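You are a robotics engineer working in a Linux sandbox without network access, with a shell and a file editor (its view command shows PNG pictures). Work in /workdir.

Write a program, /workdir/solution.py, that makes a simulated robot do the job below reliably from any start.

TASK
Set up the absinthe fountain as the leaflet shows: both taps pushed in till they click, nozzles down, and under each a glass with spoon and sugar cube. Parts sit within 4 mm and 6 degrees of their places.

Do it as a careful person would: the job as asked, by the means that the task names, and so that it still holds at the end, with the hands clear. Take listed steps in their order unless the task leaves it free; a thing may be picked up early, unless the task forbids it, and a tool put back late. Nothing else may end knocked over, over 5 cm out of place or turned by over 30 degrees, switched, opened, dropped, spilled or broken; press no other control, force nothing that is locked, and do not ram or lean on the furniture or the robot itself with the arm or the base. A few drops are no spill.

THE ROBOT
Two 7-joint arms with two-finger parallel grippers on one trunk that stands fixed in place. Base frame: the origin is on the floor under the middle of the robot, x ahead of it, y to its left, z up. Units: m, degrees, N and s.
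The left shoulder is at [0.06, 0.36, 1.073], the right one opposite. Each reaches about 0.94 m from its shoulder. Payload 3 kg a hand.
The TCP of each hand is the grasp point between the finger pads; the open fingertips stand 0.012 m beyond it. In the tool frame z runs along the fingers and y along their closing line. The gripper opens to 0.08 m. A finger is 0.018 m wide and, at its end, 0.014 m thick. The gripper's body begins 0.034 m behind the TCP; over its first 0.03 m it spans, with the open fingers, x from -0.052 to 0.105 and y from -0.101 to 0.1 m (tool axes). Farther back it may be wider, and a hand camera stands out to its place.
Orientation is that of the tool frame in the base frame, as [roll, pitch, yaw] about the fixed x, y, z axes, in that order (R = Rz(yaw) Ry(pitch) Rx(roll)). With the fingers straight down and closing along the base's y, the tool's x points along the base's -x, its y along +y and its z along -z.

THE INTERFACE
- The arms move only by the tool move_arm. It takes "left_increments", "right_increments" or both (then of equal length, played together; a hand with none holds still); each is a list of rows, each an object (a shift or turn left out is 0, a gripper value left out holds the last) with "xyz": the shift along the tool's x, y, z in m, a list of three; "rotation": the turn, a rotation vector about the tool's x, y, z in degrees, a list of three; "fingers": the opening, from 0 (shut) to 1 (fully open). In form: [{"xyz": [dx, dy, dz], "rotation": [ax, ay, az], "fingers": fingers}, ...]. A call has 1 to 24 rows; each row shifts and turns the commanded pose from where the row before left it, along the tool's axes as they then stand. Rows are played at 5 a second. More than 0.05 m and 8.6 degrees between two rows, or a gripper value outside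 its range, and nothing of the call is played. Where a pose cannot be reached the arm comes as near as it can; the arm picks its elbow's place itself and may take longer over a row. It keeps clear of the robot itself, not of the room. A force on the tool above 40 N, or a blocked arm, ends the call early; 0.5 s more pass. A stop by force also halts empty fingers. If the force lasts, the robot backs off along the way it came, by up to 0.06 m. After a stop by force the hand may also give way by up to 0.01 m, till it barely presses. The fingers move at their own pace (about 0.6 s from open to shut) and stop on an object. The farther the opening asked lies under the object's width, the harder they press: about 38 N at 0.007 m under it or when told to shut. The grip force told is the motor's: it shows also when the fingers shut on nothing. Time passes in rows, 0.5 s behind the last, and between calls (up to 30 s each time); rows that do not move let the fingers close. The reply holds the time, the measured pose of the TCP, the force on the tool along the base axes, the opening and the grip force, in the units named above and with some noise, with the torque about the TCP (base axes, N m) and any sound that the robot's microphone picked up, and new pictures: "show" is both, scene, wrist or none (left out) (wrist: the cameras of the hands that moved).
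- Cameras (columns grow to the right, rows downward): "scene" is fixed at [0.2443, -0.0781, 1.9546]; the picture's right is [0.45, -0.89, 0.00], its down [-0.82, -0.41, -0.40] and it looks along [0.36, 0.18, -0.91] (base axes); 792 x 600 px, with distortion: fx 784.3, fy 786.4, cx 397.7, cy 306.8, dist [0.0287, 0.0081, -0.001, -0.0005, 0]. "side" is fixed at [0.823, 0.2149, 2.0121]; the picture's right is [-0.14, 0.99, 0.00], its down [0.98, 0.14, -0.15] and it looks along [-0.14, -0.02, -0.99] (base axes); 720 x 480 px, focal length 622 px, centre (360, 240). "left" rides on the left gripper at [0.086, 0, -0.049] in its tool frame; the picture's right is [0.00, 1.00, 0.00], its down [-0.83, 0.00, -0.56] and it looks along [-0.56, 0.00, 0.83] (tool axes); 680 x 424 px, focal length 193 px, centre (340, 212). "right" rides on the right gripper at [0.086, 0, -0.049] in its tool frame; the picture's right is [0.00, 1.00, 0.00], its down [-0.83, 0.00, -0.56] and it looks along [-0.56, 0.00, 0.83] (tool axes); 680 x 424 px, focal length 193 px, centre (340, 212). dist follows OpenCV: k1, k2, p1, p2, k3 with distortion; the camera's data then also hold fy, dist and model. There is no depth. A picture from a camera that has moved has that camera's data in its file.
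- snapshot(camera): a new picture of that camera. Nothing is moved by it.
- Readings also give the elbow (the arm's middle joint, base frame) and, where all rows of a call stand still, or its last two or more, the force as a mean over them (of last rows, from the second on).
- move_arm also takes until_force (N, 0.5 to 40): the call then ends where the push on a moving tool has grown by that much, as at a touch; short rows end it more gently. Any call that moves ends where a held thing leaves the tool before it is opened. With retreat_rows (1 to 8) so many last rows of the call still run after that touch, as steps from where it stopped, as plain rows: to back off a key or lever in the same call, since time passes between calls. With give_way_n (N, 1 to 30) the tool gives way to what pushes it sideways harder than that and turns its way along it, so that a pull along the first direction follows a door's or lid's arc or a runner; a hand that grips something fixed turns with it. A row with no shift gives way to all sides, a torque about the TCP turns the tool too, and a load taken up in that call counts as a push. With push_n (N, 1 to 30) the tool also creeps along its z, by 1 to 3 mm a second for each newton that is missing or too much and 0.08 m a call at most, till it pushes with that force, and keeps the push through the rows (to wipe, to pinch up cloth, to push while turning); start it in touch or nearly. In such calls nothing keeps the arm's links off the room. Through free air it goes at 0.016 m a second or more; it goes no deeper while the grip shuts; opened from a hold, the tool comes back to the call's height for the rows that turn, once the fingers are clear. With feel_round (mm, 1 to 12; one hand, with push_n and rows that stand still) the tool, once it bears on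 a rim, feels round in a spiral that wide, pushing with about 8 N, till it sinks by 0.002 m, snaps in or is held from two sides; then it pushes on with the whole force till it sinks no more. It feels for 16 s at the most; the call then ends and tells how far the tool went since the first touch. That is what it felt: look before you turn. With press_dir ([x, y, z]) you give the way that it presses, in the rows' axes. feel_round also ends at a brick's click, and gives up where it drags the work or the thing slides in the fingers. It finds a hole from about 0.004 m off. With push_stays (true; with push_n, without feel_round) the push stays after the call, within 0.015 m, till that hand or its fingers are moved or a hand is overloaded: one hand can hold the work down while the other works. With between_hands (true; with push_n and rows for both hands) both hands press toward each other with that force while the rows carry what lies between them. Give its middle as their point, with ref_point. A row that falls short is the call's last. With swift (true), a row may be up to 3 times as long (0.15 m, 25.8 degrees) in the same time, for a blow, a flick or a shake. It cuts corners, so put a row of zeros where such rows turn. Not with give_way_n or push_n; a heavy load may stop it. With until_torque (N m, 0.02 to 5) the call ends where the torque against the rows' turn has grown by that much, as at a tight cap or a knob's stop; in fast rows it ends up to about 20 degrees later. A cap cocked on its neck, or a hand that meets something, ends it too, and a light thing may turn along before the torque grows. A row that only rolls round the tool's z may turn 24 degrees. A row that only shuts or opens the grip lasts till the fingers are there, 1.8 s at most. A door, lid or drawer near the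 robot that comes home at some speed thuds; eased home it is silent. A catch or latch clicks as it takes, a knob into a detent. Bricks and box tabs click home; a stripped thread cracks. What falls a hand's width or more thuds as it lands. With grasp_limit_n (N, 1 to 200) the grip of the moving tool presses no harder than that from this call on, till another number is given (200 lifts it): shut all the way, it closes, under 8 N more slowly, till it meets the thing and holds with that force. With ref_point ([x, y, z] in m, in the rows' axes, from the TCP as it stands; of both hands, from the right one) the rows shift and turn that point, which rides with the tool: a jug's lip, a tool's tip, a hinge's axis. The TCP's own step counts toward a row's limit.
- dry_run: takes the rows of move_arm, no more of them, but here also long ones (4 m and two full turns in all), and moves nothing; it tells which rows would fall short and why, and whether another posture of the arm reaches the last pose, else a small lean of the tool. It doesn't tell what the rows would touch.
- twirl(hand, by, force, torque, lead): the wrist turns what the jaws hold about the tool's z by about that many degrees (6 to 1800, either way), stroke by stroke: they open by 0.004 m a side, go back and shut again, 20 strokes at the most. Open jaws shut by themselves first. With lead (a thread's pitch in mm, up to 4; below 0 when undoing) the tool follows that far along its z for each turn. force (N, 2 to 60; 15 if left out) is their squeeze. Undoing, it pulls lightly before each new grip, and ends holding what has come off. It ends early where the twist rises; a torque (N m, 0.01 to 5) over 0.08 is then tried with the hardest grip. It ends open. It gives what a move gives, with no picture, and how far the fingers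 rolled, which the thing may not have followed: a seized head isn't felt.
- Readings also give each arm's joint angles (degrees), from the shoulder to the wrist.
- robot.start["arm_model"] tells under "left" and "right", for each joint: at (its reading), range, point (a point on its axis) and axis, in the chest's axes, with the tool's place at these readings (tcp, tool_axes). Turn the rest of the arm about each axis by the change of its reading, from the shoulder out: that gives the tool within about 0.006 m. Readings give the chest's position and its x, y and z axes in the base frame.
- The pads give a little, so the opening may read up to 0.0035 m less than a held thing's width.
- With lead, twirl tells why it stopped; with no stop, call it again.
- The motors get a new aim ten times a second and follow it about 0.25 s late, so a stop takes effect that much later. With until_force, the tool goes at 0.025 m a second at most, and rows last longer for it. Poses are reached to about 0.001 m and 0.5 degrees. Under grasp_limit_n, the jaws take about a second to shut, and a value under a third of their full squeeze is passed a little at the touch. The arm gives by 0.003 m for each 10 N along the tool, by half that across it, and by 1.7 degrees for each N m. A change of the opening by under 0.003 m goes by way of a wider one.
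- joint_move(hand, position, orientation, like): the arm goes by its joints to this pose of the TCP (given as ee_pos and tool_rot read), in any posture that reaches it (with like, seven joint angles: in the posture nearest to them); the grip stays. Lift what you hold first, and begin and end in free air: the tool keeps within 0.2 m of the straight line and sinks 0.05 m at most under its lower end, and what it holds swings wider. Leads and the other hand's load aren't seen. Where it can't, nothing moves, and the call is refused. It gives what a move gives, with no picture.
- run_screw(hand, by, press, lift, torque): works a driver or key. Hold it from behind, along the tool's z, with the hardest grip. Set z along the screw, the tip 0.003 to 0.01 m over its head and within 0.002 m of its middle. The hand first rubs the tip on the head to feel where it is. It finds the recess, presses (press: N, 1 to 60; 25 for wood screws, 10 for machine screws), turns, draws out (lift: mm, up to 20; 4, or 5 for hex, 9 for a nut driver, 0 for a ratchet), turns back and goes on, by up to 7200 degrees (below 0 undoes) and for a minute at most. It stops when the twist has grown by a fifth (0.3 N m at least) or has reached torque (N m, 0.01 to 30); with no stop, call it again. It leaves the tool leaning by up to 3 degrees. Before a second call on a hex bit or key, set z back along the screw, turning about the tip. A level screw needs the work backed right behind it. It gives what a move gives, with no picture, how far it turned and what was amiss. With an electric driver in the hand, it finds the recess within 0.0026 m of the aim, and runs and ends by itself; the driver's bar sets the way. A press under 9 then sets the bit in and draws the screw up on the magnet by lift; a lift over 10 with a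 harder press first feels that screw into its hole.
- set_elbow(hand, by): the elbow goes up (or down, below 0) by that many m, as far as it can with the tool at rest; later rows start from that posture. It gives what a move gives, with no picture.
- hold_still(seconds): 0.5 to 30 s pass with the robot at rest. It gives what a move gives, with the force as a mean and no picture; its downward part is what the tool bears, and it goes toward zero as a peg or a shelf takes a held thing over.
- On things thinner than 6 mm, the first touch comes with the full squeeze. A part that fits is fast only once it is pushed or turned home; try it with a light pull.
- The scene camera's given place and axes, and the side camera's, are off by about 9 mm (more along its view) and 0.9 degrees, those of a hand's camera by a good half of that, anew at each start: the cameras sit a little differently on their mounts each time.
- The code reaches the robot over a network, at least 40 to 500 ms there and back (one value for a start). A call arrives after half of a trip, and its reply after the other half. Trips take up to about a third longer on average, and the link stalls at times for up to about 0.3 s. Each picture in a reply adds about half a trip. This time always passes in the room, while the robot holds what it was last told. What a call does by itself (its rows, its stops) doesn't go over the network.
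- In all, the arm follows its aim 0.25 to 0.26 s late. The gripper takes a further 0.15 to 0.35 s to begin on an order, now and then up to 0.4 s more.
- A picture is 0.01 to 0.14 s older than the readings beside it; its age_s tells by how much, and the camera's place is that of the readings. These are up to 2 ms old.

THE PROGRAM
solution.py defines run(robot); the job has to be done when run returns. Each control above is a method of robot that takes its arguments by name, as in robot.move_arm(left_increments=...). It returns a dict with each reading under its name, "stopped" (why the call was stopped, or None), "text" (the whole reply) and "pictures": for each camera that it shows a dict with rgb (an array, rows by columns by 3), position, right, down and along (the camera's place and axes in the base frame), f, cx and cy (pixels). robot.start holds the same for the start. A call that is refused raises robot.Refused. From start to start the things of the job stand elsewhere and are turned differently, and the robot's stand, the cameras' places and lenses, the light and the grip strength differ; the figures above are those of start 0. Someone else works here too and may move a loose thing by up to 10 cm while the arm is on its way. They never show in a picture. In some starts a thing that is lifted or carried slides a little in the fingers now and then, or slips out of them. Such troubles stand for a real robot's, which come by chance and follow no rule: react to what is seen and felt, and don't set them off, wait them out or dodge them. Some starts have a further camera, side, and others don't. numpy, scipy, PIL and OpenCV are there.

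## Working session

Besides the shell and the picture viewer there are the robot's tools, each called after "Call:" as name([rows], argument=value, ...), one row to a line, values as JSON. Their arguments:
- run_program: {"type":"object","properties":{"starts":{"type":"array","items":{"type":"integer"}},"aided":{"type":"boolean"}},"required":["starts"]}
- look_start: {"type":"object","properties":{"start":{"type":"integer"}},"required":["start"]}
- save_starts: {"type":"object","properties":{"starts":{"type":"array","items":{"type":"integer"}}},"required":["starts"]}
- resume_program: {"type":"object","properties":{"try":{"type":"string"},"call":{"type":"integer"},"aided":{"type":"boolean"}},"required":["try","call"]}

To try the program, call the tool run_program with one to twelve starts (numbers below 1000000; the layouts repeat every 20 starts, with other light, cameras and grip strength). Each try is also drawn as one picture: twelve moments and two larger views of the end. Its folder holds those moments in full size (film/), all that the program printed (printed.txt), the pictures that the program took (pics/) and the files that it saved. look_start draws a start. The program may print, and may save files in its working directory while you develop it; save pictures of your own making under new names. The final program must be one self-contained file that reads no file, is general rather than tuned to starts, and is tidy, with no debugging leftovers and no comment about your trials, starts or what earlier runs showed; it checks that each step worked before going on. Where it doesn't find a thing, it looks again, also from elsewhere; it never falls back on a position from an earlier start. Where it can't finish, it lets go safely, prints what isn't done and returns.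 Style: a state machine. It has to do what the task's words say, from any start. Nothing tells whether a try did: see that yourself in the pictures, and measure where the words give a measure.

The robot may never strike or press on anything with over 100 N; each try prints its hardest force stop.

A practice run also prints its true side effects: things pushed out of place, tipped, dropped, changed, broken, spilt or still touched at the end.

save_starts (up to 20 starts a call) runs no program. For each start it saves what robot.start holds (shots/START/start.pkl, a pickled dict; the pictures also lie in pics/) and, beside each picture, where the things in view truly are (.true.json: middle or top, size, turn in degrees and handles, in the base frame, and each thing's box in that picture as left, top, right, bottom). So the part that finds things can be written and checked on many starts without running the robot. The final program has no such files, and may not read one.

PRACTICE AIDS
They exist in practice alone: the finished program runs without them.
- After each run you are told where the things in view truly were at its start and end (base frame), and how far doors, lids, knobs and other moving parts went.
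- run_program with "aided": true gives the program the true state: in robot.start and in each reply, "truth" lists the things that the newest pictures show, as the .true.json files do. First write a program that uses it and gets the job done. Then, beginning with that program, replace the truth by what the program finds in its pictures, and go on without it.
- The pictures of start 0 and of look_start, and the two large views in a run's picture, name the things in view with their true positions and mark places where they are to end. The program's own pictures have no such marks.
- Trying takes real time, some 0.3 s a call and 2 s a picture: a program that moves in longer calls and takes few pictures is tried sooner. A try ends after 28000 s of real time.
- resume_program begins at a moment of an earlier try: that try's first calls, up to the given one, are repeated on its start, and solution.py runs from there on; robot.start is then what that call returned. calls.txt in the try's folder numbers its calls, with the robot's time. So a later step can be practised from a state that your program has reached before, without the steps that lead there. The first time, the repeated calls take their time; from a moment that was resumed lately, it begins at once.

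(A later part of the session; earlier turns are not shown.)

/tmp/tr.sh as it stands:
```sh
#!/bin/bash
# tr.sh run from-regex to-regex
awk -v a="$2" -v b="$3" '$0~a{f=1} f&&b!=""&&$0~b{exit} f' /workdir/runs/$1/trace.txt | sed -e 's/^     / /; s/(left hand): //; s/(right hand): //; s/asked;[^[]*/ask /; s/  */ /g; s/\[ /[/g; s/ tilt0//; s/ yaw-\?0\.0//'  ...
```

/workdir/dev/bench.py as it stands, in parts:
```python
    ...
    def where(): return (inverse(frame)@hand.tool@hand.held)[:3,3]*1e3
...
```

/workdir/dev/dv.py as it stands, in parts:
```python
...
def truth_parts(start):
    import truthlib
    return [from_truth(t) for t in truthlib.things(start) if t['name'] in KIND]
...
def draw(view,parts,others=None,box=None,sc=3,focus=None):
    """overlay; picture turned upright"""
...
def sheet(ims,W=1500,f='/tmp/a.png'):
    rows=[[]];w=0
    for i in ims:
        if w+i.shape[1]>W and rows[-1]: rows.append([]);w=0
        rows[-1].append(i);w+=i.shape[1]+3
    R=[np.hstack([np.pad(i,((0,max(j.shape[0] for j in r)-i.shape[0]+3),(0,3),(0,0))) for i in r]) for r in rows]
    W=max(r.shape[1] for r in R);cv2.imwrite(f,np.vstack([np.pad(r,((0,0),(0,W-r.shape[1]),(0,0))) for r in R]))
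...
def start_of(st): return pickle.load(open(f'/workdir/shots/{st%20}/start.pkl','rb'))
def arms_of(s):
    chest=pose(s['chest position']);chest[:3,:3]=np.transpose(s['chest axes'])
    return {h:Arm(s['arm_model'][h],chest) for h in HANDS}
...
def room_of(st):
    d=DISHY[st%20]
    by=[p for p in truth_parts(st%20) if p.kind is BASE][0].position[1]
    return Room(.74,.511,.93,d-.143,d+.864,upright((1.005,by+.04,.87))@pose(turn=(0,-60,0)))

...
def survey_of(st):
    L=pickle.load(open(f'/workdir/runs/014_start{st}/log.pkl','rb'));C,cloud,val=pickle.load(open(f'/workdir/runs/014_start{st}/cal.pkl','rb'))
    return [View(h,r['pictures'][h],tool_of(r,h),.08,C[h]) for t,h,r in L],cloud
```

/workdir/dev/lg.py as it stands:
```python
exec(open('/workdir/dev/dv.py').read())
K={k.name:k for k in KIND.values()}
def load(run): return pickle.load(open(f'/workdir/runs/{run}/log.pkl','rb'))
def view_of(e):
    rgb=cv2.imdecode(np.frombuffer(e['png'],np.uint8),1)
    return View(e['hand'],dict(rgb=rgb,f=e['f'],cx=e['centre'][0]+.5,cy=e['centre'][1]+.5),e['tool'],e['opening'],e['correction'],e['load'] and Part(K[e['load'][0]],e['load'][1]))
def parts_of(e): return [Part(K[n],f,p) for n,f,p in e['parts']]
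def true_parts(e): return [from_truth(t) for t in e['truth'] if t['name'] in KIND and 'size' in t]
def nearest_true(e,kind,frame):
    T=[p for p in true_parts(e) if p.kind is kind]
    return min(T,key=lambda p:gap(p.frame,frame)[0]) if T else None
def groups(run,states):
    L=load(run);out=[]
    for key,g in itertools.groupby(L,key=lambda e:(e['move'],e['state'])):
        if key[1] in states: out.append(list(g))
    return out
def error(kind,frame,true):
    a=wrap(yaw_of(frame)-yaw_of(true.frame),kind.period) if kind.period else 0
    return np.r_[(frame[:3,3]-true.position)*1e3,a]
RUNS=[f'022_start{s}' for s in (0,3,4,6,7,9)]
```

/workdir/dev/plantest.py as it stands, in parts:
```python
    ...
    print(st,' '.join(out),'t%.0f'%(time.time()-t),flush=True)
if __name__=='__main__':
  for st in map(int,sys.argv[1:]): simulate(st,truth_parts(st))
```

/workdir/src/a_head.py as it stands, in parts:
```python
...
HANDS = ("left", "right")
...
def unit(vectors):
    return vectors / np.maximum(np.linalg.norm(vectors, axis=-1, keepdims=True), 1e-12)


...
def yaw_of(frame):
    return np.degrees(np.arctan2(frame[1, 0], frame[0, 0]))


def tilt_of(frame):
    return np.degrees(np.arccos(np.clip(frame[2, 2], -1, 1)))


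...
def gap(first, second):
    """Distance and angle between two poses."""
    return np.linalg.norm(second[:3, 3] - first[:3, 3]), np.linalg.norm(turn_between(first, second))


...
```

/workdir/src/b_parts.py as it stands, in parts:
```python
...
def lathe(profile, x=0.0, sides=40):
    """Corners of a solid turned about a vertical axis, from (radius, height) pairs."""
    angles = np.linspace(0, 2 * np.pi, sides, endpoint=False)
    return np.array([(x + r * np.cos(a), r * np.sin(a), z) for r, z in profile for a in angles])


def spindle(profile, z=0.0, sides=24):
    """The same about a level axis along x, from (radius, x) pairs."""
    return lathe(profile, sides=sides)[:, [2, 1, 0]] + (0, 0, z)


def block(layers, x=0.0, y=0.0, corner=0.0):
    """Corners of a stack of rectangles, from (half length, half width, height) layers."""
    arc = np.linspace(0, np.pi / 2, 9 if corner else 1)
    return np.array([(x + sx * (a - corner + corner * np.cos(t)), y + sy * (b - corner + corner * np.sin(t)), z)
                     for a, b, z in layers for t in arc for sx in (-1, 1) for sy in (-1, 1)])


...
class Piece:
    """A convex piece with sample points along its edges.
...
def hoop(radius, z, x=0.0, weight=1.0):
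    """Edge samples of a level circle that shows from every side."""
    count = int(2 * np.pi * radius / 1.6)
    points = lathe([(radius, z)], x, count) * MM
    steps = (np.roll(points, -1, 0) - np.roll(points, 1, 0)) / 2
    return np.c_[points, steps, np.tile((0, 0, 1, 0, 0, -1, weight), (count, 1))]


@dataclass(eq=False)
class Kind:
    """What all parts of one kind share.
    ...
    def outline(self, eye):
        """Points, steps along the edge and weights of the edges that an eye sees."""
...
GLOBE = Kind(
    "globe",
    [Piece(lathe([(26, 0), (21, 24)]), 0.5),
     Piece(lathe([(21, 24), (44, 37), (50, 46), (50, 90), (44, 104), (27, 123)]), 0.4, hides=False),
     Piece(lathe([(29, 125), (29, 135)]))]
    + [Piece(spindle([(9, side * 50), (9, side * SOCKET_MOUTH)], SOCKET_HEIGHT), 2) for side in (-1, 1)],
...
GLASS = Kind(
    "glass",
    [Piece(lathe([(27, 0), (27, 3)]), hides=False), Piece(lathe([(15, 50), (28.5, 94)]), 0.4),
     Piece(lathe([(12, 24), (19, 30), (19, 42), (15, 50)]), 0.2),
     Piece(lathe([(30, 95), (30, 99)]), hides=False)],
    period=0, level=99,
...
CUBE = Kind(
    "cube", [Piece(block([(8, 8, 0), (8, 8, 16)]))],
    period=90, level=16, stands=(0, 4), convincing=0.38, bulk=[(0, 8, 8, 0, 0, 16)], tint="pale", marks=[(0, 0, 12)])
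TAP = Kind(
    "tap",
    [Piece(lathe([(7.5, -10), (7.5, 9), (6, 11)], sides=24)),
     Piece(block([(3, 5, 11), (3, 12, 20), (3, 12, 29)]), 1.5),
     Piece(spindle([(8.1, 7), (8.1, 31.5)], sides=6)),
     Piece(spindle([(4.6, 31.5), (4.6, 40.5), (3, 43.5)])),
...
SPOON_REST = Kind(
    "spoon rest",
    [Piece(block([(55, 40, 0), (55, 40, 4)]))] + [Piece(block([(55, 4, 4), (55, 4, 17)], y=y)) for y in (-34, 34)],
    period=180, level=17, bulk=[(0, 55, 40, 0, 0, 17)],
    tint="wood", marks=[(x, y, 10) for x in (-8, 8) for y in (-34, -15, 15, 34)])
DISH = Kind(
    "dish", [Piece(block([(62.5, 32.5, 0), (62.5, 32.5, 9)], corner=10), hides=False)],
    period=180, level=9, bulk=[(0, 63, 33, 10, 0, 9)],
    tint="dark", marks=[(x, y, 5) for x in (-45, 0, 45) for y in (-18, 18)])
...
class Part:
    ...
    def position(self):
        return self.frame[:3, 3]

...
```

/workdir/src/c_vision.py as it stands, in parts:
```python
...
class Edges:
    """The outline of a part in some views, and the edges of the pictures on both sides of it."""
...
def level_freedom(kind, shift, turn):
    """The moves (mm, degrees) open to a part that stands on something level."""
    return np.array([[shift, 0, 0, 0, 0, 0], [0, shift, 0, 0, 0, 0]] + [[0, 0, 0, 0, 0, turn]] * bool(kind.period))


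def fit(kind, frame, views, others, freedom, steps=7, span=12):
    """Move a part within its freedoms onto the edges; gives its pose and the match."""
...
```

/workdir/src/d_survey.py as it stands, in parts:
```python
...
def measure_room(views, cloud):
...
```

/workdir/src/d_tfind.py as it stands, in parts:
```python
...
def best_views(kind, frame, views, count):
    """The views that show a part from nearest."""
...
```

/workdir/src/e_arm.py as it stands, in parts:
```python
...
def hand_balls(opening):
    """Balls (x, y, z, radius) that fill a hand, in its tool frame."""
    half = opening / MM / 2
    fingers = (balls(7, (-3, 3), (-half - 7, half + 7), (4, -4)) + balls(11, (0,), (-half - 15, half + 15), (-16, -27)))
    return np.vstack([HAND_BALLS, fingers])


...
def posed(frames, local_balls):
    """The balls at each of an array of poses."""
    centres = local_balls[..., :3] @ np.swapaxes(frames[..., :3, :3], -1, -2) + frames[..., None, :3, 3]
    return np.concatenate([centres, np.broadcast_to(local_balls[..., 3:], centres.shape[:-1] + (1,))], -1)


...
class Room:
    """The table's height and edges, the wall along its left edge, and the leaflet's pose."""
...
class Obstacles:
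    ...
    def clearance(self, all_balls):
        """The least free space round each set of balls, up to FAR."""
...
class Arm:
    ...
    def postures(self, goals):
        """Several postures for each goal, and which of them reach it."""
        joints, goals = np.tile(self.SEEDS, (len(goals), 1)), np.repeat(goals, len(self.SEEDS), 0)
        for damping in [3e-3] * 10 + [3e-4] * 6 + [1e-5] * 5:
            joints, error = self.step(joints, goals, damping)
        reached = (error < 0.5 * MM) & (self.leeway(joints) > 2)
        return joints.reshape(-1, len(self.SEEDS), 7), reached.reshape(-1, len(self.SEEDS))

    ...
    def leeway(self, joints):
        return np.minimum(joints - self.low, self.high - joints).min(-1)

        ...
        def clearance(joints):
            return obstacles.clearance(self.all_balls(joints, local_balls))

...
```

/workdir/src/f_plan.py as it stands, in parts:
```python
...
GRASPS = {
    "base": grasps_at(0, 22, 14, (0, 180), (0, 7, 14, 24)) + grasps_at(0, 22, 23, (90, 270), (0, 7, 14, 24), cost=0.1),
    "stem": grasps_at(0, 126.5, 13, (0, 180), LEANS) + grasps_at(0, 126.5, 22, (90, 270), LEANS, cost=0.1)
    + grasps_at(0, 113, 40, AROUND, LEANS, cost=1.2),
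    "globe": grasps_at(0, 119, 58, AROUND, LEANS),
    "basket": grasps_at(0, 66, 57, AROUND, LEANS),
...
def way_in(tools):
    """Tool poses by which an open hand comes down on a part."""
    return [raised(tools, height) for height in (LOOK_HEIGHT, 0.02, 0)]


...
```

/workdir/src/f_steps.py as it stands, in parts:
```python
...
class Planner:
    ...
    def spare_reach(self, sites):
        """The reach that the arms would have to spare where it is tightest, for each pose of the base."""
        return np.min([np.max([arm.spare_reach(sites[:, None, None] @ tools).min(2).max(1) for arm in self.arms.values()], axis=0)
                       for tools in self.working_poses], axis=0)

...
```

```bash
cd /workdir; /tmp/tr.sh 023_start3 'tap@' '' | grep -v "snap\|pop\|ask" | cut -c1-140; grep -n -B3 -A3 "SETBACK" runs/023_start3/trace.txt | cut -c1-160
```

```text
3 right tap@0.58,0.11>0.74,0.12:L24(-172>-86)2.7 call 106 t211 cpu7
 measure tap 2 m0.51 d [-0.1 0.4 0. ] 0.3 err[0.6 0.6 0.1] yaw0.1 tilt90
 held tap w16.0 err[0.7 0.1 0.1] tilt90
 held tap w16.0 err[0.4 0.1 -0.5] yaw0.5 tilt90
 held tap w16.0 err[0.3 0.5 -0.3] yaw0.5 tilt90
 held tap w16.0 err[-0.4 0.3 -0.6] yaw0.5 tilt90
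 measure globe 3 m0.22 d [0.5 -0.1 0. ] 0.5 err[0.1 -0.2 0.1] yaw-0.1
 recover 148
 lower 0.7
4 left tap@0.57,0.21>0.72,0.32:L18(7>-85)3.0 call 157 t307 cpu5
 158 ['heard: thud, thud, thud'] [0. 0. -0.4]
 measure tap 2 m0.39 d [0.6 -1.6 0. ] -0.5 err[1.3 -0.5 0.1] yaw-1.2 tilt90
 held tap w15.5 err[1.3 -0. 0.1] yaw-0.2 tilt90
 held tap w15.5 err[0.1 -1.5 -0.2] tilt90
 held tap w15.5 err[0.1 -0.8 0.8] tilt90
 held tap w15.5 err[0.4 -1.4 0.5] tilt90
 measure globe 3 m0.29 d [-0.1 0.8 0. ] 0.9 err[0. -0.4 0.1] yaw1.8
 held tap w15.6 err[0.4 -0.5 0.9] tilt92
 recover 275
 lower 1.3
 283 ['heard: thud'] [0.7 -0.1 0.5]
5 left tap@0.57,0.21>0.72,0.32:L36(7>-84)3.1 call 283 t558 cpu8
 284 ['heard: thud'] [-0.3 0.8 0. ]
 measure tap 2 m0.06 d [0. 0. 0.] 0.0 err[-473.9 169.6 753.1] yaw-47.2 tilt89
 search 291
 measure tap block 3 m0.54 d [0.6 -1.5 0. ] -0.2 err[0.4 -0.8 0.1] yaw-0.3
 measure tap 3 m0.01 d [0. 0. 0.] 0.0 err[282. 337.8 753.1] yaw-110.9 tilt89
 finish 336
cpu 130.843765431 calls 338 wall 1089.639054775238 t 671.2
```

View /workdir/runs/023_start3/film.png

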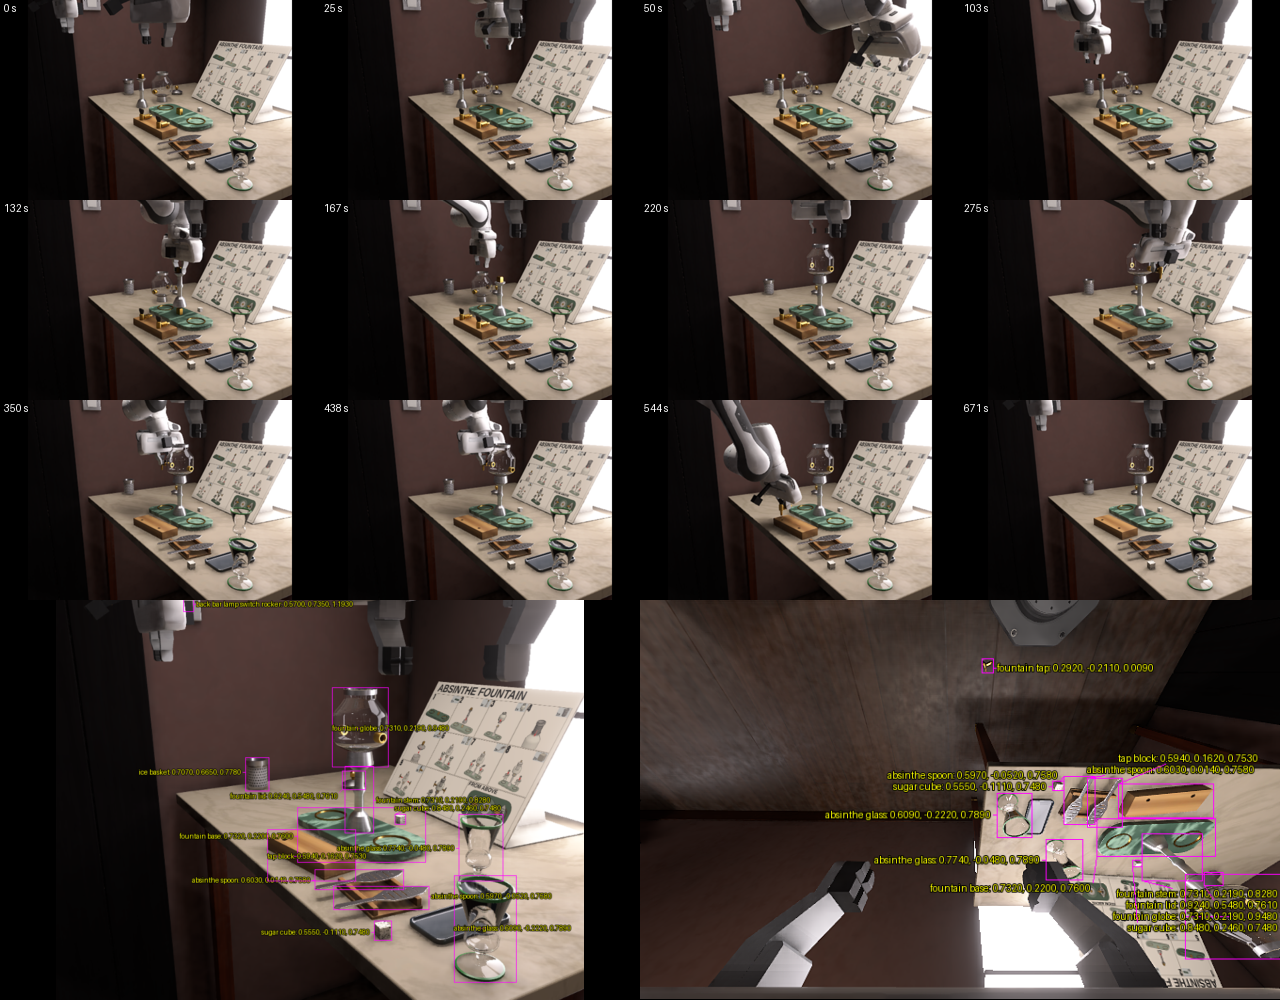

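```bash
cd /workdir; cat >> dev/lg.py <<'E'
def room_in(run):
    import re
    s=open(f'/workdir/runs/{run}/trace.txt').read();s=s[s.index('Room('):];s=s[:s.index(']]))')+4]
    return eval(s.replace('array(','np.array(').replace('np.np.','np.'))
E
cat > /tmp/t4.py <<'E'
exec(open('/workdir/dev/lg.py').read())
L=load('022_start0');e=L[-1];print(e['state'],e['call'],room_in('022_start0'))
P=parts_of(e);ims=[]
for p in P:
    if p.kind in (DISH,CUBE,SPOON_REST): print(p.kind.name,p.position,yaw_of(p.frame))
for e in L[-2:]:
    ims.append(draw(view_of(e),[p for p in P if p.kind in (DISH,CUBE,SPOON_REST) and not p.placed],box=np.array([140,40,540,380]),sc=1.7))
sheet(ims)
E
python3 /tmp/t4.py; sed -n '406,413p' runs/022_start0/calls.txt | tr '\n' ' '
```

```text
look 408 Room(table=np.float64(0.7401176341537625), front=0.5114972591400146, back=np.float64(0.9118251822823223), right=-0.27949637174606323, wall=0.7285106778144836, leaflet=array([[ 0.5, -0. , -0.9,  1. ],
       [ 0. ,  1. , -0. ,  0.2],
       [ 0.9,  0. ,  0.5,  0.9],
       [ 0. ,  0. ,  0. ,  1. ]]))
dish [ 0.64 -0.17  0.74] 9.458017867029326
spoon rest [ 0.61 -0.03  0.74] 103.99971374280652
cube [ 0.57 -0.21  0.74] 74.81320657808789
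cube [0.76 0.13 0.86] -3.413144032059274
406 734.5 s move_arm 407 736.3 s move_arm 408 737.2 s move_arm 409 738.9 s move_arm 410 740.1 s move_arm 411 743.3 s move_arm 412 744.2 s move_arm 413 746.0 s move_arm 
```

View /tmp/a.png

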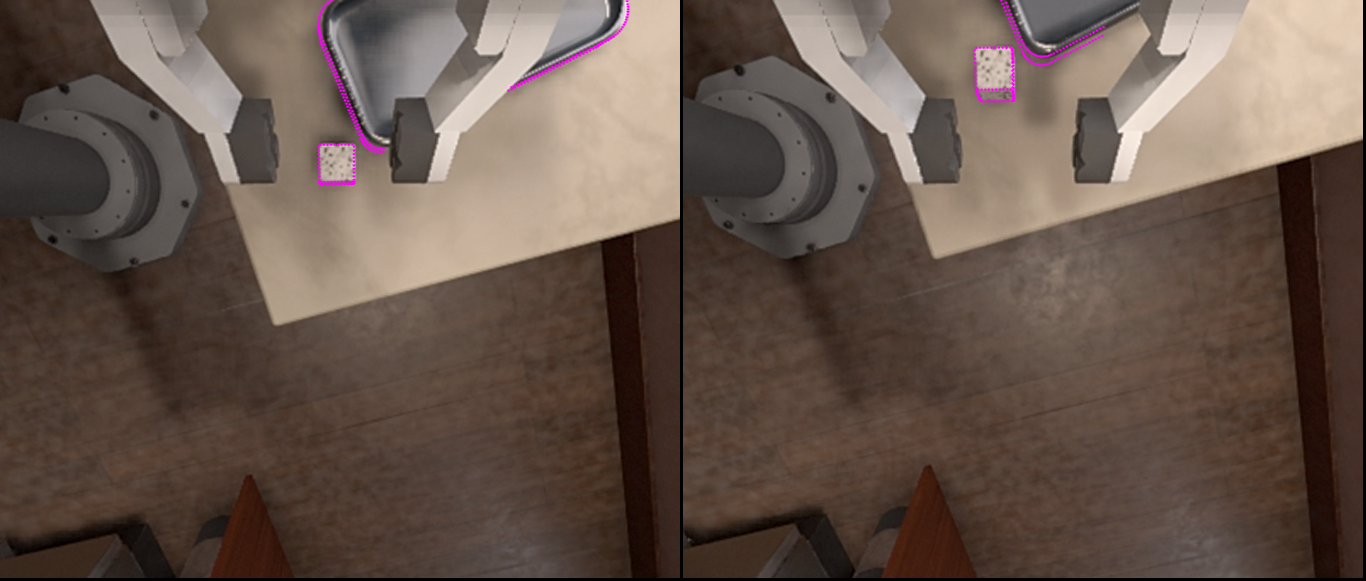

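```bash
cd /workdir; cat > /tmp/t5.py <<'E'
exec(open('/workdir/dev/plantest.py').read().replace("if __name__=='__main__'","if 0"))
for st in (21,35):
    V,cloud=survey_of(st);room=measure_room(V,cloud);pickle.dump(vars(room),open(f'/workdir/dev/room{st%20}.pkl','wb'))
    P=truth_parts(st%20);arms=arms_of(start_of(st))
    c=max([p for p in P if p.kind is CUBE],key=lambda p:p.position[0]);print(st,room.back,room.leaflet[:3,3],room_of(st).leaflet[:3,3],c.position,yaw_of(c.frame))
    print([(p.kind.name,p.position[:2]) for p in P if gap(p.frame,c.frame)[0]<.22])
    G=GRASPS['cube']
    for h in HANDS:
      for g in G:
        t=c.frame@g.frame;W=np.array(way_in(t));sp=arms[h].spare_reach(W).min()
        if sp>0:
            O=Obstacles(room,P);j,r=arms[h].postures(W[:1])
            print(h,'lean%.0f az%.0f'%(180-tilt_of(t),np.degrees(np.arctan2(t[1,2],t[0,2]))),'%.2f'%g.cost,'sp%.0f'%(sp*1e3),'cl',O.clearance(posed(W,hand_balls(g.opening)))*1e3,Obstacles(room,[]).clearance(posed(W,hand_balls(g.opening))).min()*1e3//1,np.where(r,arms[h].leeway(j),0).max()//1)
E
python3 /tmp/t5.py
```

```text
21 0.924276750095308 [1.   0.15 0.87] [1.   0.14 0.87] [ 0.9  -0.09  0.74] 3.0000000000000004
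[('glass', array([ 0.78, -0.24])), ('cube', array([ 0.9 , -0.09])), ('cube', array([ 0.78, -0.17]))]
right lean36 az3 0.90 sp2 cl [30.   12.04 -7.96] -8.0 15.0
right lean36 az3 1.00 sp2 cl [30.   15.98  5.66] 5.0 14.0
right lean48 az3 1.20 sp9 cl [ 27.45 -12.55 -22.  ] -22.0 21.0
right lean48 az3 1.30 sp9 cl [30.   15.85  5.47] 5.0 21.0
right lean60 az3 1.50 sp8 cl [  3.45 -22.   -22.  ] -22.0 17.0
right lean60 az3 1.60 sp8 cl [30.   15.31 -4.69] -5.0 16.0
35 0.9402864024754983 [1.01 0.17 0.87] [1.   0.25 0.87] [ 0.89 -0.09  0.74] -122.0
[('glass', array([ 0.78, -0.02])), ('glass', array([ 0.83, -0.17])), ('cube', array([ 0.89, -0.09]))]
right lean48 az58 1.20 sp3 cl [-19.24 -24.95 -41.45] -22.0 15.0
right lean48 az58 1.30 sp3 cl [-22.97 -24.95 -41.45] 4.0 13.0
right lean60 az58 1.50 sp6 cl [-26.27 -45.21 -53.79] -22.0 17.0
right lean60 az58 1.60 sp6 cl [-18.6  -45.21 -53.79] -6.0 16.0
```

```bash
cd /workdir; cat >> dev/lg.py <<'E'
HOST={'stem':'base','globe':'stem','basket':'globe','lid':'basket','glass':'base','spoon':'glass','cube':'spoon','tap':'globe'}
def cases(kindname,runs=None):
    out=[]
    for run in runs or RUNS:
        for g in groups(run,('look','aim','check')):
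            e=g[0]
            if e['state']=='aim':
                if not e['step'] or HOST.get(e['part'][0])!=kindname: continue
                fr=min([f for n,f,p in e['parts'] if n==kindname],key=lambda f:gap(f,e['load'][1])[0])
            elif e['part'][0]==kindname: fr=e['part'][1]
            else: continue
            t=nearest_true(e,K[kindname],fr)
            if t is None or gap(t.frame,fr)[0]>.012: continue
            out.append((run[-2:]+e['state'][0]+str(e['move']),g,fr,t.frame))
    return out
def evaluate(C,kind,label='',show=1.8):
    E={};bad=[]
    for name,g,fr,t in C:
        others=[Part(kind if n==kind.name else K[n],f) for n,f,p in g[0]['parts'] if gap(f,fr)[0]>1e-6]
        s,tt={'look':(5,10),'aim':(3,3),'check':(4,6)}[g[0]['state']]
        f,m=fit(kind,fr,[view_of(e) for e in g],others,level_freedom(kind,s,tt))
        e=error(kind,f,Part(kind,t));E.setdefault(g[0]['state'],[]).append(np.r_[np.hypot(*e[:2]),abs(e[3]),m])
        if np.hypot(*e[:2])>show: bad.append('%s:%.1f'%(name,np.hypot(*e[:2])))
    print(label,kind.name,*['%s n%d rms%.2f max%.1f yaw%.1f m%.2f/%.2f |'%(s,len(v),np.sqrt(np.mean(np.array(v)[:,0]**2)),np.max(np.array(v)[:,0]),np.max(np.array(v)[:,1]),np.mean(np.array(v)[:,2]),np.min(np.array(v)[:,2])) for s,v in E.items()],*bad,flush=True)
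E
cat > /tmp/t6.py <<'E'
exec(open('/workdir/dev/lg.py').read())
C=cases('glass')
def glass(foot=1,cone=.4,bulb=.2,R=30,ri=27,zl=95,zt=99,rc=28.5,rf=27,hw=1):
    return Kind("glass",[Piece(lathe([(rf, 0), (rf, 3)]),foot, hides=False), Piece(lathe([(15, 50), (rc, 94)]), cone),
     Piece(lathe([(12, 24), (19, 30), (19, 42), (15, 50)]), bulb),Piece(lathe([(R, zl), (R, zt)]), hides=False)],period=0,level=99,bulk=GLASS.bulk,hoops=[hoop(ri,zt,weight=hw)])
evaluate(C,glass())
for kw in (dict(foot=.3),dict(foot=2),dict(cone=1),dict(bulb=.8),dict(hw=.2),dict(R=29.5),dict(R=30.5),dict(ri=27.7),dict(ri=26.3),dict(zl=96),dict(zl=94),dict(zt=98.3),dict(rf=26.3),dict(rc=27.7),dict(rc=29.3)):
    evaluate(C,glass(**kw),str(kw),2.5)
E
python3 /tmp/t6.py
```

```text
 glass look n16 rms1.12 max2.6 yaw0.0 m0.26/0.21 | check n15 rms2.10 max5.8 yaw0.0 m0.30/0.23 | aim n14 rms2.42 max4.3 yaw0.0 m0.25/0.18 | t0l7:2.3 t0c7:3.9 t0c8:1.8 t0a10:3.3 t4a10:2.9 t4a11:4.3 t6a11:3.3 t7l7:2.6 t7c7:5.8 t7a10:2.9 t7a12:3.0 t9a8:2.6
{'foot': 0.3} glass look n16 rms1.18 max2.6 yaw0.0 m0.26/0.20 | check n15 rms2.17 max5.1 yaw0.0 m0.31/0.27 | aim n14 rms2.02 max3.9 yaw0.0 m0.27/0.21 | t0c7:4.1 t0c8:2.6 t0a10:3.1 t6c9:2.9 t7l7:2.6 t7c7:5.1 t7a10:3.0 t7a12:3.3 t9a7:3.9
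{'foot': 2} glass look n16 rms0.95 max2.5 yaw0.0 m0.26/0.22 | check n15 rms1.86 max5.8 yaw0.0 m0.29/0.23 | aim n14 rms2.47 max4.4 yaw0.0 m0.24/0.19 | t0a10:3.4 t4a11:4.4 t6a11:3.8 t7l7:2.5 t7c7:5.8 t7a10:2.9 t7a12:2.9 t9a8:3.0
{'cone': 1} glass look n16 rms0.82 max1.4 yaw0.0 m0.27/0.22 | check n15 rms1.25 max3.6 yaw0.0 m0.31/0.26 | aim n14 rms2.09 max4.0 yaw0.0 m0.28/0.21 | t0c7:3.6 t0a10:3.1 t4a10:3.6 t7a9:4.0 t7a12:2.8 t9a8:2.9
{'bulb': 0.8} glass look n16 rms0.88 max1.9 yaw0.0 m0.26/0.20 | check n15 rms2.00 max5.8 yaw0.0 m0.29/0.25 | aim n14 rms2.16 max4.1 yaw0.0 m0.25/0.20 | t0c7:3.7 t0a10:3.1 t4a11:4.1 t7c7:5.8 t7a9:4.1 t7a12:3.0
{'hw': 0.2} glass look n16 rms0.79 max1.4 yaw0.0 m0.28/0.19 | check n15 rms1.81 max5.8 yaw0.0 m0.31/0.25 | aim n14 rms2.68 max4.4 yaw0.0 m0.26/0.18 | t0a10:3.2 t3a9:3.8 t4a10:3.3 t7c7:5.8 t7a9:4.2 t7a12:2.6 t9a7:4.4 t9a8:3.2
{'R': 29.5} glass look n16 rms1.16 max2.5 yaw0.0 m0.28/0.22 | check n15 rms2.21 max5.9 yaw0.0 m0.31/0.26 | aim n14 rms2.35 max4.5 yaw0.0 m0.25/0.20 | t0l7:2.5 t0c7:4.3 t0a10:3.6 t4a11:4.5 t7c7:5.9 t7a9:3.2 t7a12:3.2 t9a8:2.9
{'R': 30.5} glass look n16 rms1.02 max2.6 yaw0.0 m0.23/0.16 | check n15 rms2.00 max4.5 yaw0.0 m0.28/0.24 | aim n14 rms2.32 max4.3 yaw0.0 m0.24/0.18 | t0c7:4.1 t0a10:3.1 t4a10:3.4 t4a11:4.3 t6c9:2.7 t6a11:3.0 t7l7:2.6 t7c7:4.5 t7a12:2.8 t9a8:2.7
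{'ri': 27.7} glass look n16 rms1.02 max2.4 yaw0.0 m0.29/0.23 | check n15 rms2.05 max5.7 yaw0.0 m0.32/0.27 | aim n14 rms2.54 max4.2 yaw0.0 m0.26/0.20 | t0c7:3.2 t0a10:3.4 t4a10:3.2 t4a11:4.2 t7c7:5.7 t7a9:4.2 t7a10:3.1 t7a12:3.1 t9a8:3.1
{'ri': 26.3} glass look n16 rms0.87 max1.4 yaw0.0 m0.24/0.19 | check n15 rms1.94 max5.9 yaw0.0 m0.28/0.23 | aim n14 rms2.55 max4.2 yaw0.0 m0.24/0.18 | t0a10:3.2 t3a9:2.7 t4a10:3.0 t4a11:3.7 t6a11:3.0 t7c7:5.9 t7a9:4.2 t7a12:3.4 t9a8:2.5
{'zl': 96} glass look n16 rms0.94 max2.4 yaw0.0 m0.26/0.21 | check n15 rms2.20 max5.8 yaw0.0 m0.29/0.20 | aim n14 rms2.39 max3.8 yaw0.0 m0.26/0.18 | t0c7:5.8 t0c8:2.5 t0a10:3.8 t3a9:2.5 t4a10:2.9 t6c8:2.6 t6c9:2.8 t9a7:3.2 t9a8:2.9
{'zl': 94} glass look n16 rms1.08 max1.9 yaw0.0 m0.25/0.18 | check n15 rms1.31 max2.7 yaw0.0 m0.29/0.23 | aim n14 rms2.26 max4.2 yaw0.0 m0.26/0.21 | t0a10:2.9 t4a10:4.2 t4a11:2.7 t6c9:2.7 t9a8:3.3
{'zt': 98.3} glass look n16 rms0.91 max2.0 yaw0.0 m0.27/0.21 | check n15 rms1.27 max2.8 yaw0.0 m0.32/0.26 | aim n14 rms2.22 max4.1 yaw0.0 m0.26/0.21 | t0c7:2.8 t0a10:3.3 t3a9:3.9 t7c7:2.6 t7a9:4.1 t7a12:3.2 t9a8:2.6
{'rf': 26.3} glass look n16 rms1.34 max2.6 yaw0.0 m0.25/0.19 | check n15 rms2.23 max5.0 yaw0.0 m0.30/0.23 | aim n14 rms2.21 max4.1 yaw0.0 m0.26/0.21 | t0c7:3.7 t0a10:4.0 t4a10:3.9 t6c8:2.7 t6c9:2.8 t7l7:2.6 t7c7:5.0 t7a12:3.7 t9a7:4.1
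{'rc': 27.7} glass look n16 rms1.10 max2.5 yaw0.0 m0.26/0.21 | check n15 rms2.24 max5.9 yaw0.0 m0.30/0.24 | aim n14 rms2.36 max4.4 yaw0.0 m0.25/0.21 | t0c7:4.2 t0a10:3.3 t4a11:4.4 t6a11:3.6 t7c7:5.9 t7a10:2.8 t7a12:3.0 t9a8:2.7
{'rc': 29.3} glass look n16 rms1.03 max2.6 yaw0.0 m0.25/0.19 | check n15 rms2.24 max5.8 yaw0.0 m0.29/0.24 | aim n14 rms2.16 max4.3 yaw0.0 m0.25/0.19 | t0c7:4.1 t0c8:2.8 t0a10:3.3 t4a11:4.3 t6c9:2.8 t7l7:2.6 t7c7:5.8 t7a12:2.9 t9a8:2.9
```

```bash
cd /workdir; cat > /tmp/t7.py <<'E'
exec(open('/workdir/dev/lg.py').read())
C={c[0]:c for c in cases('glass')}
ims=[]
for n,i in (('t4a11',0),('t4a11',1),('t7c7',1),('t0c7',0)):
    _,g,fr,t=C[n];v=view_of(g[i]);p=Part(GLASS,t)
    a=draw(v,[p],[p]+([v.load] if v.load else []),sc=-560);ims.append(a)
sheet(ims,1800)
E
python3 /tmp/t7.py
```

```text
(no output)
```

View /tmp/a.png

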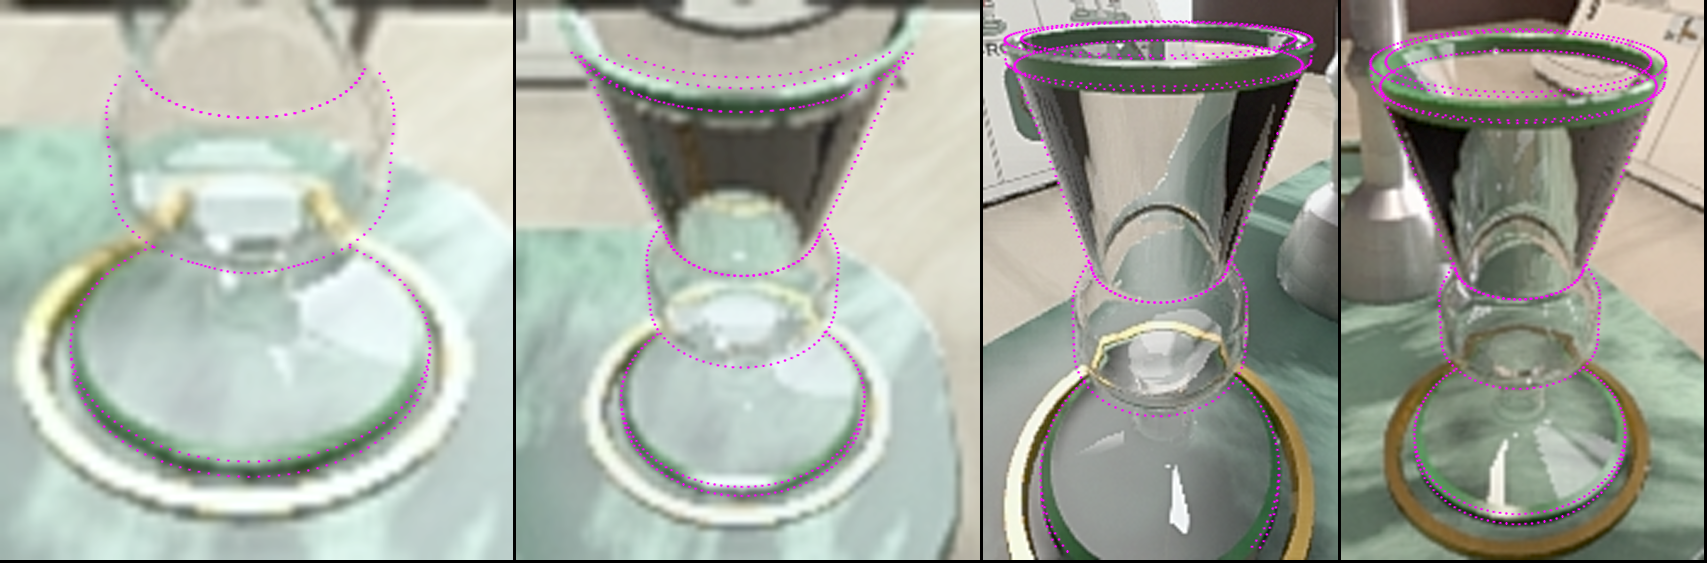

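```bash
cd /workdir; python3 - <<'E'
s=open('src/b_parts.py').read()
a='''@dataclass(eq=False)
class Kind:'''
b='''def bead(radius, z, half_width, half_height, x=0.0, weight=1.0):
    """Edge samples of a level ring with an oval section, which shows only its outline."""
    found = []
    for angle in np.radians(np.arange(0, 360, 30)):
        samples = hoop(radius + half_width * np.cos(angle), z + half_height * np.sin(angle), x, weight)
        outward = unit(np.cross(samples[:, 3:6], (0, 0, 1)))
        for columns, face in ((slice(6, 9), angle - np.pi / 12), (slice(9, 12), angle + np.pi / 12)):
            samples[:, columns] = unit(outward * np.cos(face) / half_width + (0, 0, np.sin(face) / half_height))
        found.append(samples)
    return np.vstack(found)


'''
open('src/b_parts.py','w').write(s.replace(a,b+a))
E
cat > dev/opt.py <<'E'
exec(open('/workdir/dev/lg.py').read())
def prep(kind,states=('look','check'),n=40):
    D=[]
    for name,g,fr,t in cases(kind.name):
        if g[0]['state'] not in states: continue
        others=[Part(K[n_],f) for n_,f,p in g[0]['parts'] if gap(f,fr)[0]>1e-6]
        vs=[view_of(e) for e in g]
        for v in vs: v.colour=None
        D.append([vs,others,t])
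    return D[::max(1,len(D)//n)]
def score(kind,D):
    tot=0;W=0
    for vs,others,t in D:
        e=Edges(kind,t,vs,others,3.5)
        on=e.votes[:,np.abs(e.offsets)<=.5]@np.array([.25,.5,.25]);be=e.votes[:,np.abs(e.offsets)>=2.5].mean(1)
        tot+=(on-be)@e.weights/(e.weights.sum()+15)
    return tot/len(D)
def descend(make,p,D,steps=(.8,.4),keys=None):
    best=score(make(**p),D);print('start %.3f'%best)
    for st in steps:
        for k in keys or p:
            for d in (st,-st):
                moved=False
                while True:
                    q=dict(p);q[k]=round(q[k]+d,2)
                    try: s=score(make(**q),D)
                    except Exception: break
                    if s>best+2e-4: best,p,moved=s,q,True
                    else: break
                if moved: break
        print('%.3f'%best,p,flush=True)
    return p
E
cat > /tmp/t8.py <<'E'
exec(open('/workdir/dev/opt.py').read())
def glass(R=27.8,z=96.5,a=1.6,b=2.0,rc=27.7,r0=15,z0=50,rb=18.5,zb0=30,zb1=42,rf=25.7,zf=1.5,af=1.3,bf=1.5,cone=.8,bulb=.3,foot=1):
    return Kind("glass",[Piece(lathe([(r0, z0), (rc, 94)]), cone),
     Piece(lathe([(12, 24), (rb, zb0), (rb, zb1), (r0, z0)]), bulb),Piece(lathe([(27,0),(27,3)]),0,False),Piece(lathe([(30,95),(30,99)]),0,False)],period=0,level=99,bulk=GLASS.bulk,hoops=[bead(R,z,a,b),bead(rf,zf,af,bf,weight=foot)])
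D=prep(GLASS,n=31);print(len(D),score(GLASS,D))
p=descend(glass,dict(R=27.8,z=96.5,a=1.6,b=2.0,rc=27.7,r0=15,z0=50,rb=18.5,zb0=30,zb1=42,rf=25.7,zf=1.5,af=1.3,bf=1.5),D,(.5,.25))
del D
C=cases('glass')
for kw in ({},dict(cone=.4),dict(foot=.5),dict(bulb=.7)): evaluate(C,glass(**p,**kw),str(kw))
E
cat > /tmp/t9.py <<'E'
exec(open('/workdir/dev/opt.py').read())
def tap(rb=7.5,zb=-10,zt=9,hx=3,hy=12,h0=11,h1=20,h2=29,hy0=5,rh=8.1,x1=31.5,rn=4,rn0=4,zn=-30,dx=0,hdx=0):
    return Kind("tap",[Piece(lathe([(rb, zb), (rb, zt), (6, 11)], x=dx,sides=24)),
     Piece(block([(hx, hy0, h0), (hx, hy, h1), (hx, hy, h2)],x=dx+hdx), 1.5),
     Piece(spindle([(rh, 7), (rh, x1)], sides=6)),
     Piece(spindle([(4.6, x1), (4.6, 40.5), (3, 43.5)])),
     Piece(lathe([(rn0, zn), (rn, -10.5)],x=dx, sides=24))],period=360,level=4,bulk=TAP.bulk)
D=prep(TAP);print(len(D))
p=descend(tap,dict(rb=7.5,zb=-10,zt=9,hx=3,hy=12,h0=11,h1=20,h2=29,hy0=5,rh=8.1,rn=4,rn0=4,zn=-30,dx=0),D,(.5,.25))
C=cases('tap');evaluate(C,TAP);evaluate(C,tap(**p))
def cube(a=8,h=16,z0=0): return Kind("cube", [Piece(block([(a, a, z0), (a, a, h)]))],period=90,level=16,bulk=CUBE.bulk)
D=prep(CUBE);p=descend(cube,dict(a=8,h=16,z0=0),D,(.2,.1));C=cases('cube');evaluate(C,CUBE);evaluate(C,cube(**p))
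E
python3 /tmp/t8.py > /tmp/o8 2>&1 & python3 /tmp/t9.py; wait; cat /tmp/o8
```

```text
17
start 0.145
0.231 {'rb': 7.5, 'zb': -9.0, 'zt': 9, 'hx': 2.0, 'hy': 11.5, 'h0': 12.0, 'h1': 20.5, 'h2': 29.5, 'hy0': 5, 'rh': 9.1, 'rn': 2.5, 'rn0': 3.0, 'zn': -28.5, 'dx': 0}
0.234 {'rb': 7.5, 'zb': -9.0, 'zt': 9.25, 'hx': 2.0, 'hy': 11.5, 'h0': 12.0, 'h1': 20.75, 'h2': 29.25, 'hy0': 5, 'rh': 8.85, 'rn': 2.75, 'rn0': 3.25, 'zn': -28.5, 'dx': 0}
 tap look n10 rms2.71 max6.4 yaw4.8 m0.38/0.20 | check n7 rms1.67 max2.6 yaw5.1 m0.35/0.24 | t3l14:2.4 t3l15:2.2 t3l16:6.4 t4l14:2.4 t4c15:2.0 t7c16:2.6 t7l17:2.6 t9l13:2.3
 tap look n10 rms2.17 max5.9 yaw2.9 m0.41/0.23 | check n7 rms3.56 max8.9 yaw2.6 m0.38/0.11 | t3c15:8.9 t3l16:5.9 t7c16:2.5 t7l17:2.8
start 0.303
0.321 {'a': 7.8, 'h': 16, 'z0': 0.4}
0.321 {'a': 7.8, 'h': 16, 'z0': 0.5}
 cube look n21 rms0.90 max3.0 yaw4.4 m0.44/0.28 | check n19 rms1.77 max4.5 yaw4.9 m0.41/0.18 | t0c11:3.3 t3c11:4.5 t7c14:3.0 t9l10:3.0 t9c11:3.1
 cube look n21 rms0.83 max2.7 yaw3.1 m0.46/0.32 | check n19 rms1.20 max3.1 yaw4.9 m0.42/0.23 | t7c14:3.1 t9l10:2.7 t9c11:3.1
31 0.13192325530306184
start 0.172
0.228 {'R': 28.3, 'z': 96.0, 'a': 1.6, 'b': 2.0, 'rc': 28.2, 'r0': 14.5, 'z0': 50, 'rb': 18.5, 'zb0': 31.5, 'zb1': 42, 'rf': 25.7, 'zf': 3.0, 'af': 1.3, 'bf': 2.0}
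0.239 {'R': 28.55, 'z': 96.0, 'a': 1.85, 'b': 2.25, 'rc': 28.2, 'r0': 14.5, 'z0': 50, 'rb': 18.75, 'zb0': 31.5, 'zb1': 42, 'rf': 25.95, 'zf': 3.5, 'af': 1.3, 'bf': 2.0}
{} glass look n16 rms0.77 max1.4 yaw0.0 m0.35/0.30 | check n15 rms0.80 max1.7 yaw0.0 m0.35/0.28 | aim n14 rms1.76 max3.4 yaw0.0 m0.27/0.21 | t0a10:2.7 t3a9:2.2 t4a11:3.4 t7a9:1.9 t7a10:2.0 t7a12:1.8 t9a8:2.3
{'cone': 0.4} glass look n16 rms0.76 max1.5 yaw0.0 m0.35/0.30 | check n15 rms0.77 max1.6 yaw0.0 m0.35/0.28 | aim n14 rms1.83 max3.4 yaw0.0 m0.25/0.20 | t0a10:2.7 t3a9:2.3 t4a11:3.4 t7a9:2.0 t7a10:2.1 t7a12:2.0 t9a8:2.2
{'foot': 0.5} glass look n16 rms0.79 max1.5 yaw0.0 m0.35/0.31 | check n15 rms0.82 max1.8 yaw0.0 m0.37/0.30 | aim n14 rms1.67 max3.3 yaw0.0 m0.28/0.21 | t0a10:2.6 t3a9:1.9 t4a11:3.3 t7a10:1.9 t7a12:1.9 t9a8:2.4
{'bulb': 0.7} glass look n16 rms0.78 max1.4 yaw0.0 m0.35/0.30 | check n15 rms0.78 max1.6 yaw0.0 m0.35/0.28 | aim n14 rms1.71 max3.4 yaw0.0 m0.26/0.21 | t0a10:2.7 t3a9:2.1 t4a11:3.4 t7a10:1.9 t9a8:2.2
```

```bash
cd /workdir; cat >> dev/opt.py <<'E'
def prep_survey(kind,n=2):
    D=[]
    for run in RUNS:
        L=load(run);C={e['hand']:e['correction'] for e in L[14:]};S=L[:14]
        for e in S: e['correction']=C[e['hand']]
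        T=[]
        for e in S:
            for p in true_parts(e):
                if all(q.kind is not p.kind or gap(q.frame,p.frame)[0]>.005 for q in T): T.append(p)
        V=[view_of(e) for e in S]
        for p in T:
            if p.kind is kind:
                vs=best_views(kind,p.frame,V,n)
                for v in vs: v.colour=None
                D.append([vs,[q for q in T if q is not p],p.frame])
    return D
E
cat > /tmp/t9.py <<'E'
exec(open('/workdir/dev/opt.py').read())
def tap(rb=7.5,zb=-10,zt=9,hx=3,hy=12,h0=11,h1=20,h2=29,hy0=5,rh=8.1,x1=31.5,rn=4,rn0=4,zn=-30,dx=0,x0=7,rs=4.6,xs=40.5,mode=0,rm=8,xm=20):
    H=spindle([(rh, x0), (rh, x1)], sides=6)
    if mode in(1,3): H=H[:,[0,2,1]]
    mid=[Piece(H)]
    if mode==2: mid=[Piece(spindle([(rh, x0), (rh, x1)]))]
    return Kind("tap",[Piece(lathe([(rb, zb), (rb, zt), (6, 11)], x=dx,sides=24)),
     Piece(block([(hx, hy0, h0), (hx, hy, h1), (hx, hy, h2)],x=dx), 1.5),*mid,
     Piece(spindle([(rs, x1), (rs, xs), (3, 43.5)])),
     Piece(lathe([(rn0, zn), (rn, -10.5)],x=dx, sides=24))],period=360,level=4,bulk=TAP.bulk)
D=prep(TAP)+prep_survey(TAP,3);print(len(D))
p0={'rb': 7.5, 'zb': -9.0, 'zt': 9.25, 'hx': 2.0, 'hy': 11.5, 'h0': 12.0, 'h1': 20.75, 'h2': 29.25, 'hy0': 5, 'rh': 8.5, 'rn': 2.75, 'rn0': 3.25, 'zn': -28.5, 'dx': 0,'x0':7,'x1':31.5,'rs':4.6}
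for mode in (0,1,2): 
    print(mode);p=descend(lambda **k:tap(mode=mode,**k),p0,D,(.5,),['rh','dx','x0','x1','rs','hx'])
ims=[]
for vs,o,t in D[-12:]: ims.append(draw(vs[0],[Part(tap(**p0),t)],sc=-260))
for g in groups('022_start4',('aim',)):
    if g[0]['part'][0]=='tap' and g[0]['move']==15:
        for e in g:
            t=[p for p in true_parts(e) if p.kind is TAP and p.position[1]>.2]
            if t: ims.append(draw(view_of(e),[Part(tap(**p0),t[0].frame)],sc=-260))
sheet(ims,1400)
E
cat > /tmp/t8.py <<'E'
exec(open('/workdir/dev/opt.py').read())
def globe(r0=26,r1=21,z1=24,r2=44,z2=37,R=50,z3=46,z4=90,r5=44,z5=104,r6=27,z6=123,rn=29,zn0=125,zn1=135,rs=9,xs=66,x0=50,zs=58.6,ri=25,wi=.7,ws=2,wb=.4):
    return Kind("globe",
    [Piece(lathe([(r0, 0), (r1, z1)]), 0.5),
     Piece(lathe([(r1, z1), (r2, z2), (R, z3), (R, z4), (r5, z5), (r6, z6)]), wb, hides=False),
     Piece(lathe([(rn, zn0), (rn, zn1)]))]
    + [Piece(spindle([(rs, side * x0), (rs, side * xs)], zs), ws) for side in (-1, 1)],period=180,level=135,bulk=GLOBE.bulk,hoops=[hoop(ri,zn1,weight=wi)]*bool(wi))
D=prep(GLOBE,('look','check','aim'));print(len(D),score(GLOBE,D))
p=descend(globe,dict(r0=26,r1=21,z1=24,r2=44,z2=37,R=50,z3=46,z4=90,r5=44,z5=104,r6=27,z6=123,rn=29,zn0=125,zn1=135,rs=9,xs=66,x0=50,zs=58.6,ri=25),D,(.8,.4))
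del D
C=cases('globe');evaluate(C,GLOBE,'',1.3)
for kw in ({},dict(wi=0),dict(ws=4),dict(wb=1)): evaluate(C,globe(**p,**kw),str(kw),1.3)
E
python3 /tmp/t8.py > /tmp/o8 2>&1 & python3 /tmp/t9.py; wait; cat /tmp/o8
```

```text
29
0
start 0.241
0.253 {'rb': 7.5, 'zb': -9.0, 'zt': 9.25, 'hx': 2.5, 'hy': 11.5, 'h0': 12.0, 'h1': 20.75, 'h2': 29.25, 'hy0': 5, 'rh': 8.5, 'rn': 2.75, 'rn0': 3.25, 'zn': -28.5, 'dx': 0, 'x0': 8.5, 'x1': 30.5, 'rs': 4.6}
1
start 0.231
0.244 {'rb': 7.5, 'zb': -9.0, 'zt': 9.25, 'hx': 2.5, 'hy': 11.5, 'h0': 12.0, 'h1': 20.75, 'h2': 29.25, 'hy0': 5, 'rh': 8.0, 'rn': 2.75, 'rn0': 3.25, 'zn': -28.5, 'dx': 0, 'x0': 8.5, 'x1': 31.0, 'rs': 4.6}
2
start 0.243
0.258 {'rb': 7.5, 'zb': -9.0, 'zt': 9.25, 'hx': 2.5, 'hy': 11.5, 'h0': 12.0, 'h1': 20.75, 'h2': 29.25, 'hy0': 5, 'rh': 8.0, 'rn': 2.75, 'rn0': 3.25, 'zn': -28.5, 'dx': 0, 'x0': 8.0, 'x1': 30.5, 'rs': 4.6}
29 0.17147797080546656
start 0.138
0.232 {'r0': 26, 'r1': 21.8, 'z1': 24.8, 'r2': 44.8, 'z2': 37, 'R': 50, 'z3': 46, 'z4': 86.8, 'r5': 42.4, 'z5': 103.2, 'r6': 27.8, 'z6': 123, 'rn': 29, 'zn0': 125, 'zn1': 135.8, 'rs': 9, 'xs': 65.2, 'x0': 50.8, 'zs': 57.0, 'ri': 26.6}
0.234 {'r0': 26, 'r1': 21.8, 'z1': 24.8, 'r2': 44.8, 'z2': 37, 'R': 50, 'z3': 46, 'z4': 86.8, 'r5': 42.4, 'z5': 103.2, 'r6': 27.8, 'z6': 123, 'rn': 29, 'zn0': 125, 'zn1': 135.4, 'rs': 9, 'xs': 65.2, 'x0': 50.8, 'zs': 56.6, 'ri': 26.6}
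 globe look n7 rms0.71 max1.0 yaw0.9 m0.32/0.29 | check n6 rms0.69 max1.1 yaw0.7 m0.32/0.27 | aim n16 rms0.96 max2.1 yaw1.9 m0.28/0.15 | t9a3:1.4 t9a13:2.1
{} globe look n7 rms0.75 max1.1 yaw0.4 m0.37/0.35 | check n6 rms0.53 max0.9 yaw0.3 m0.37/0.32 | aim n16 rms0.80 max2.2 yaw1.2 m0.33/0.20 | t9a13:2.2
{'wi': 0} globe look n7 rms0.73 max1.1 yaw0.4 m0.37/0.33 | check n6 rms0.57 max0.9 yaw0.2 m0.38/0.31 | aim n16 rms0.80 max2.2 yaw1.2 m0.33/0.20 | t9a13:2.2
{'ws': 4} globe look n7 rms0.75 max1.0 yaw0.4 m0.39/0.34 | check n6 rms0.53 max0.9 yaw0.3 m0.39/0.32 | aim n16 rms0.83 max2.3 yaw1.4 m0.35/0.23 | t9a13:2.3
{'wb': 1} globe look n7 rms0.74 max1.0 yaw0.4 m0.36/0.35 | check n6 rms0.54 max0.9 yaw0.3 m0.37/0.33 | aim n16 rms0.82 max2.0 yaw1.3 m0.33/0.19 | t9a13:2.0
```

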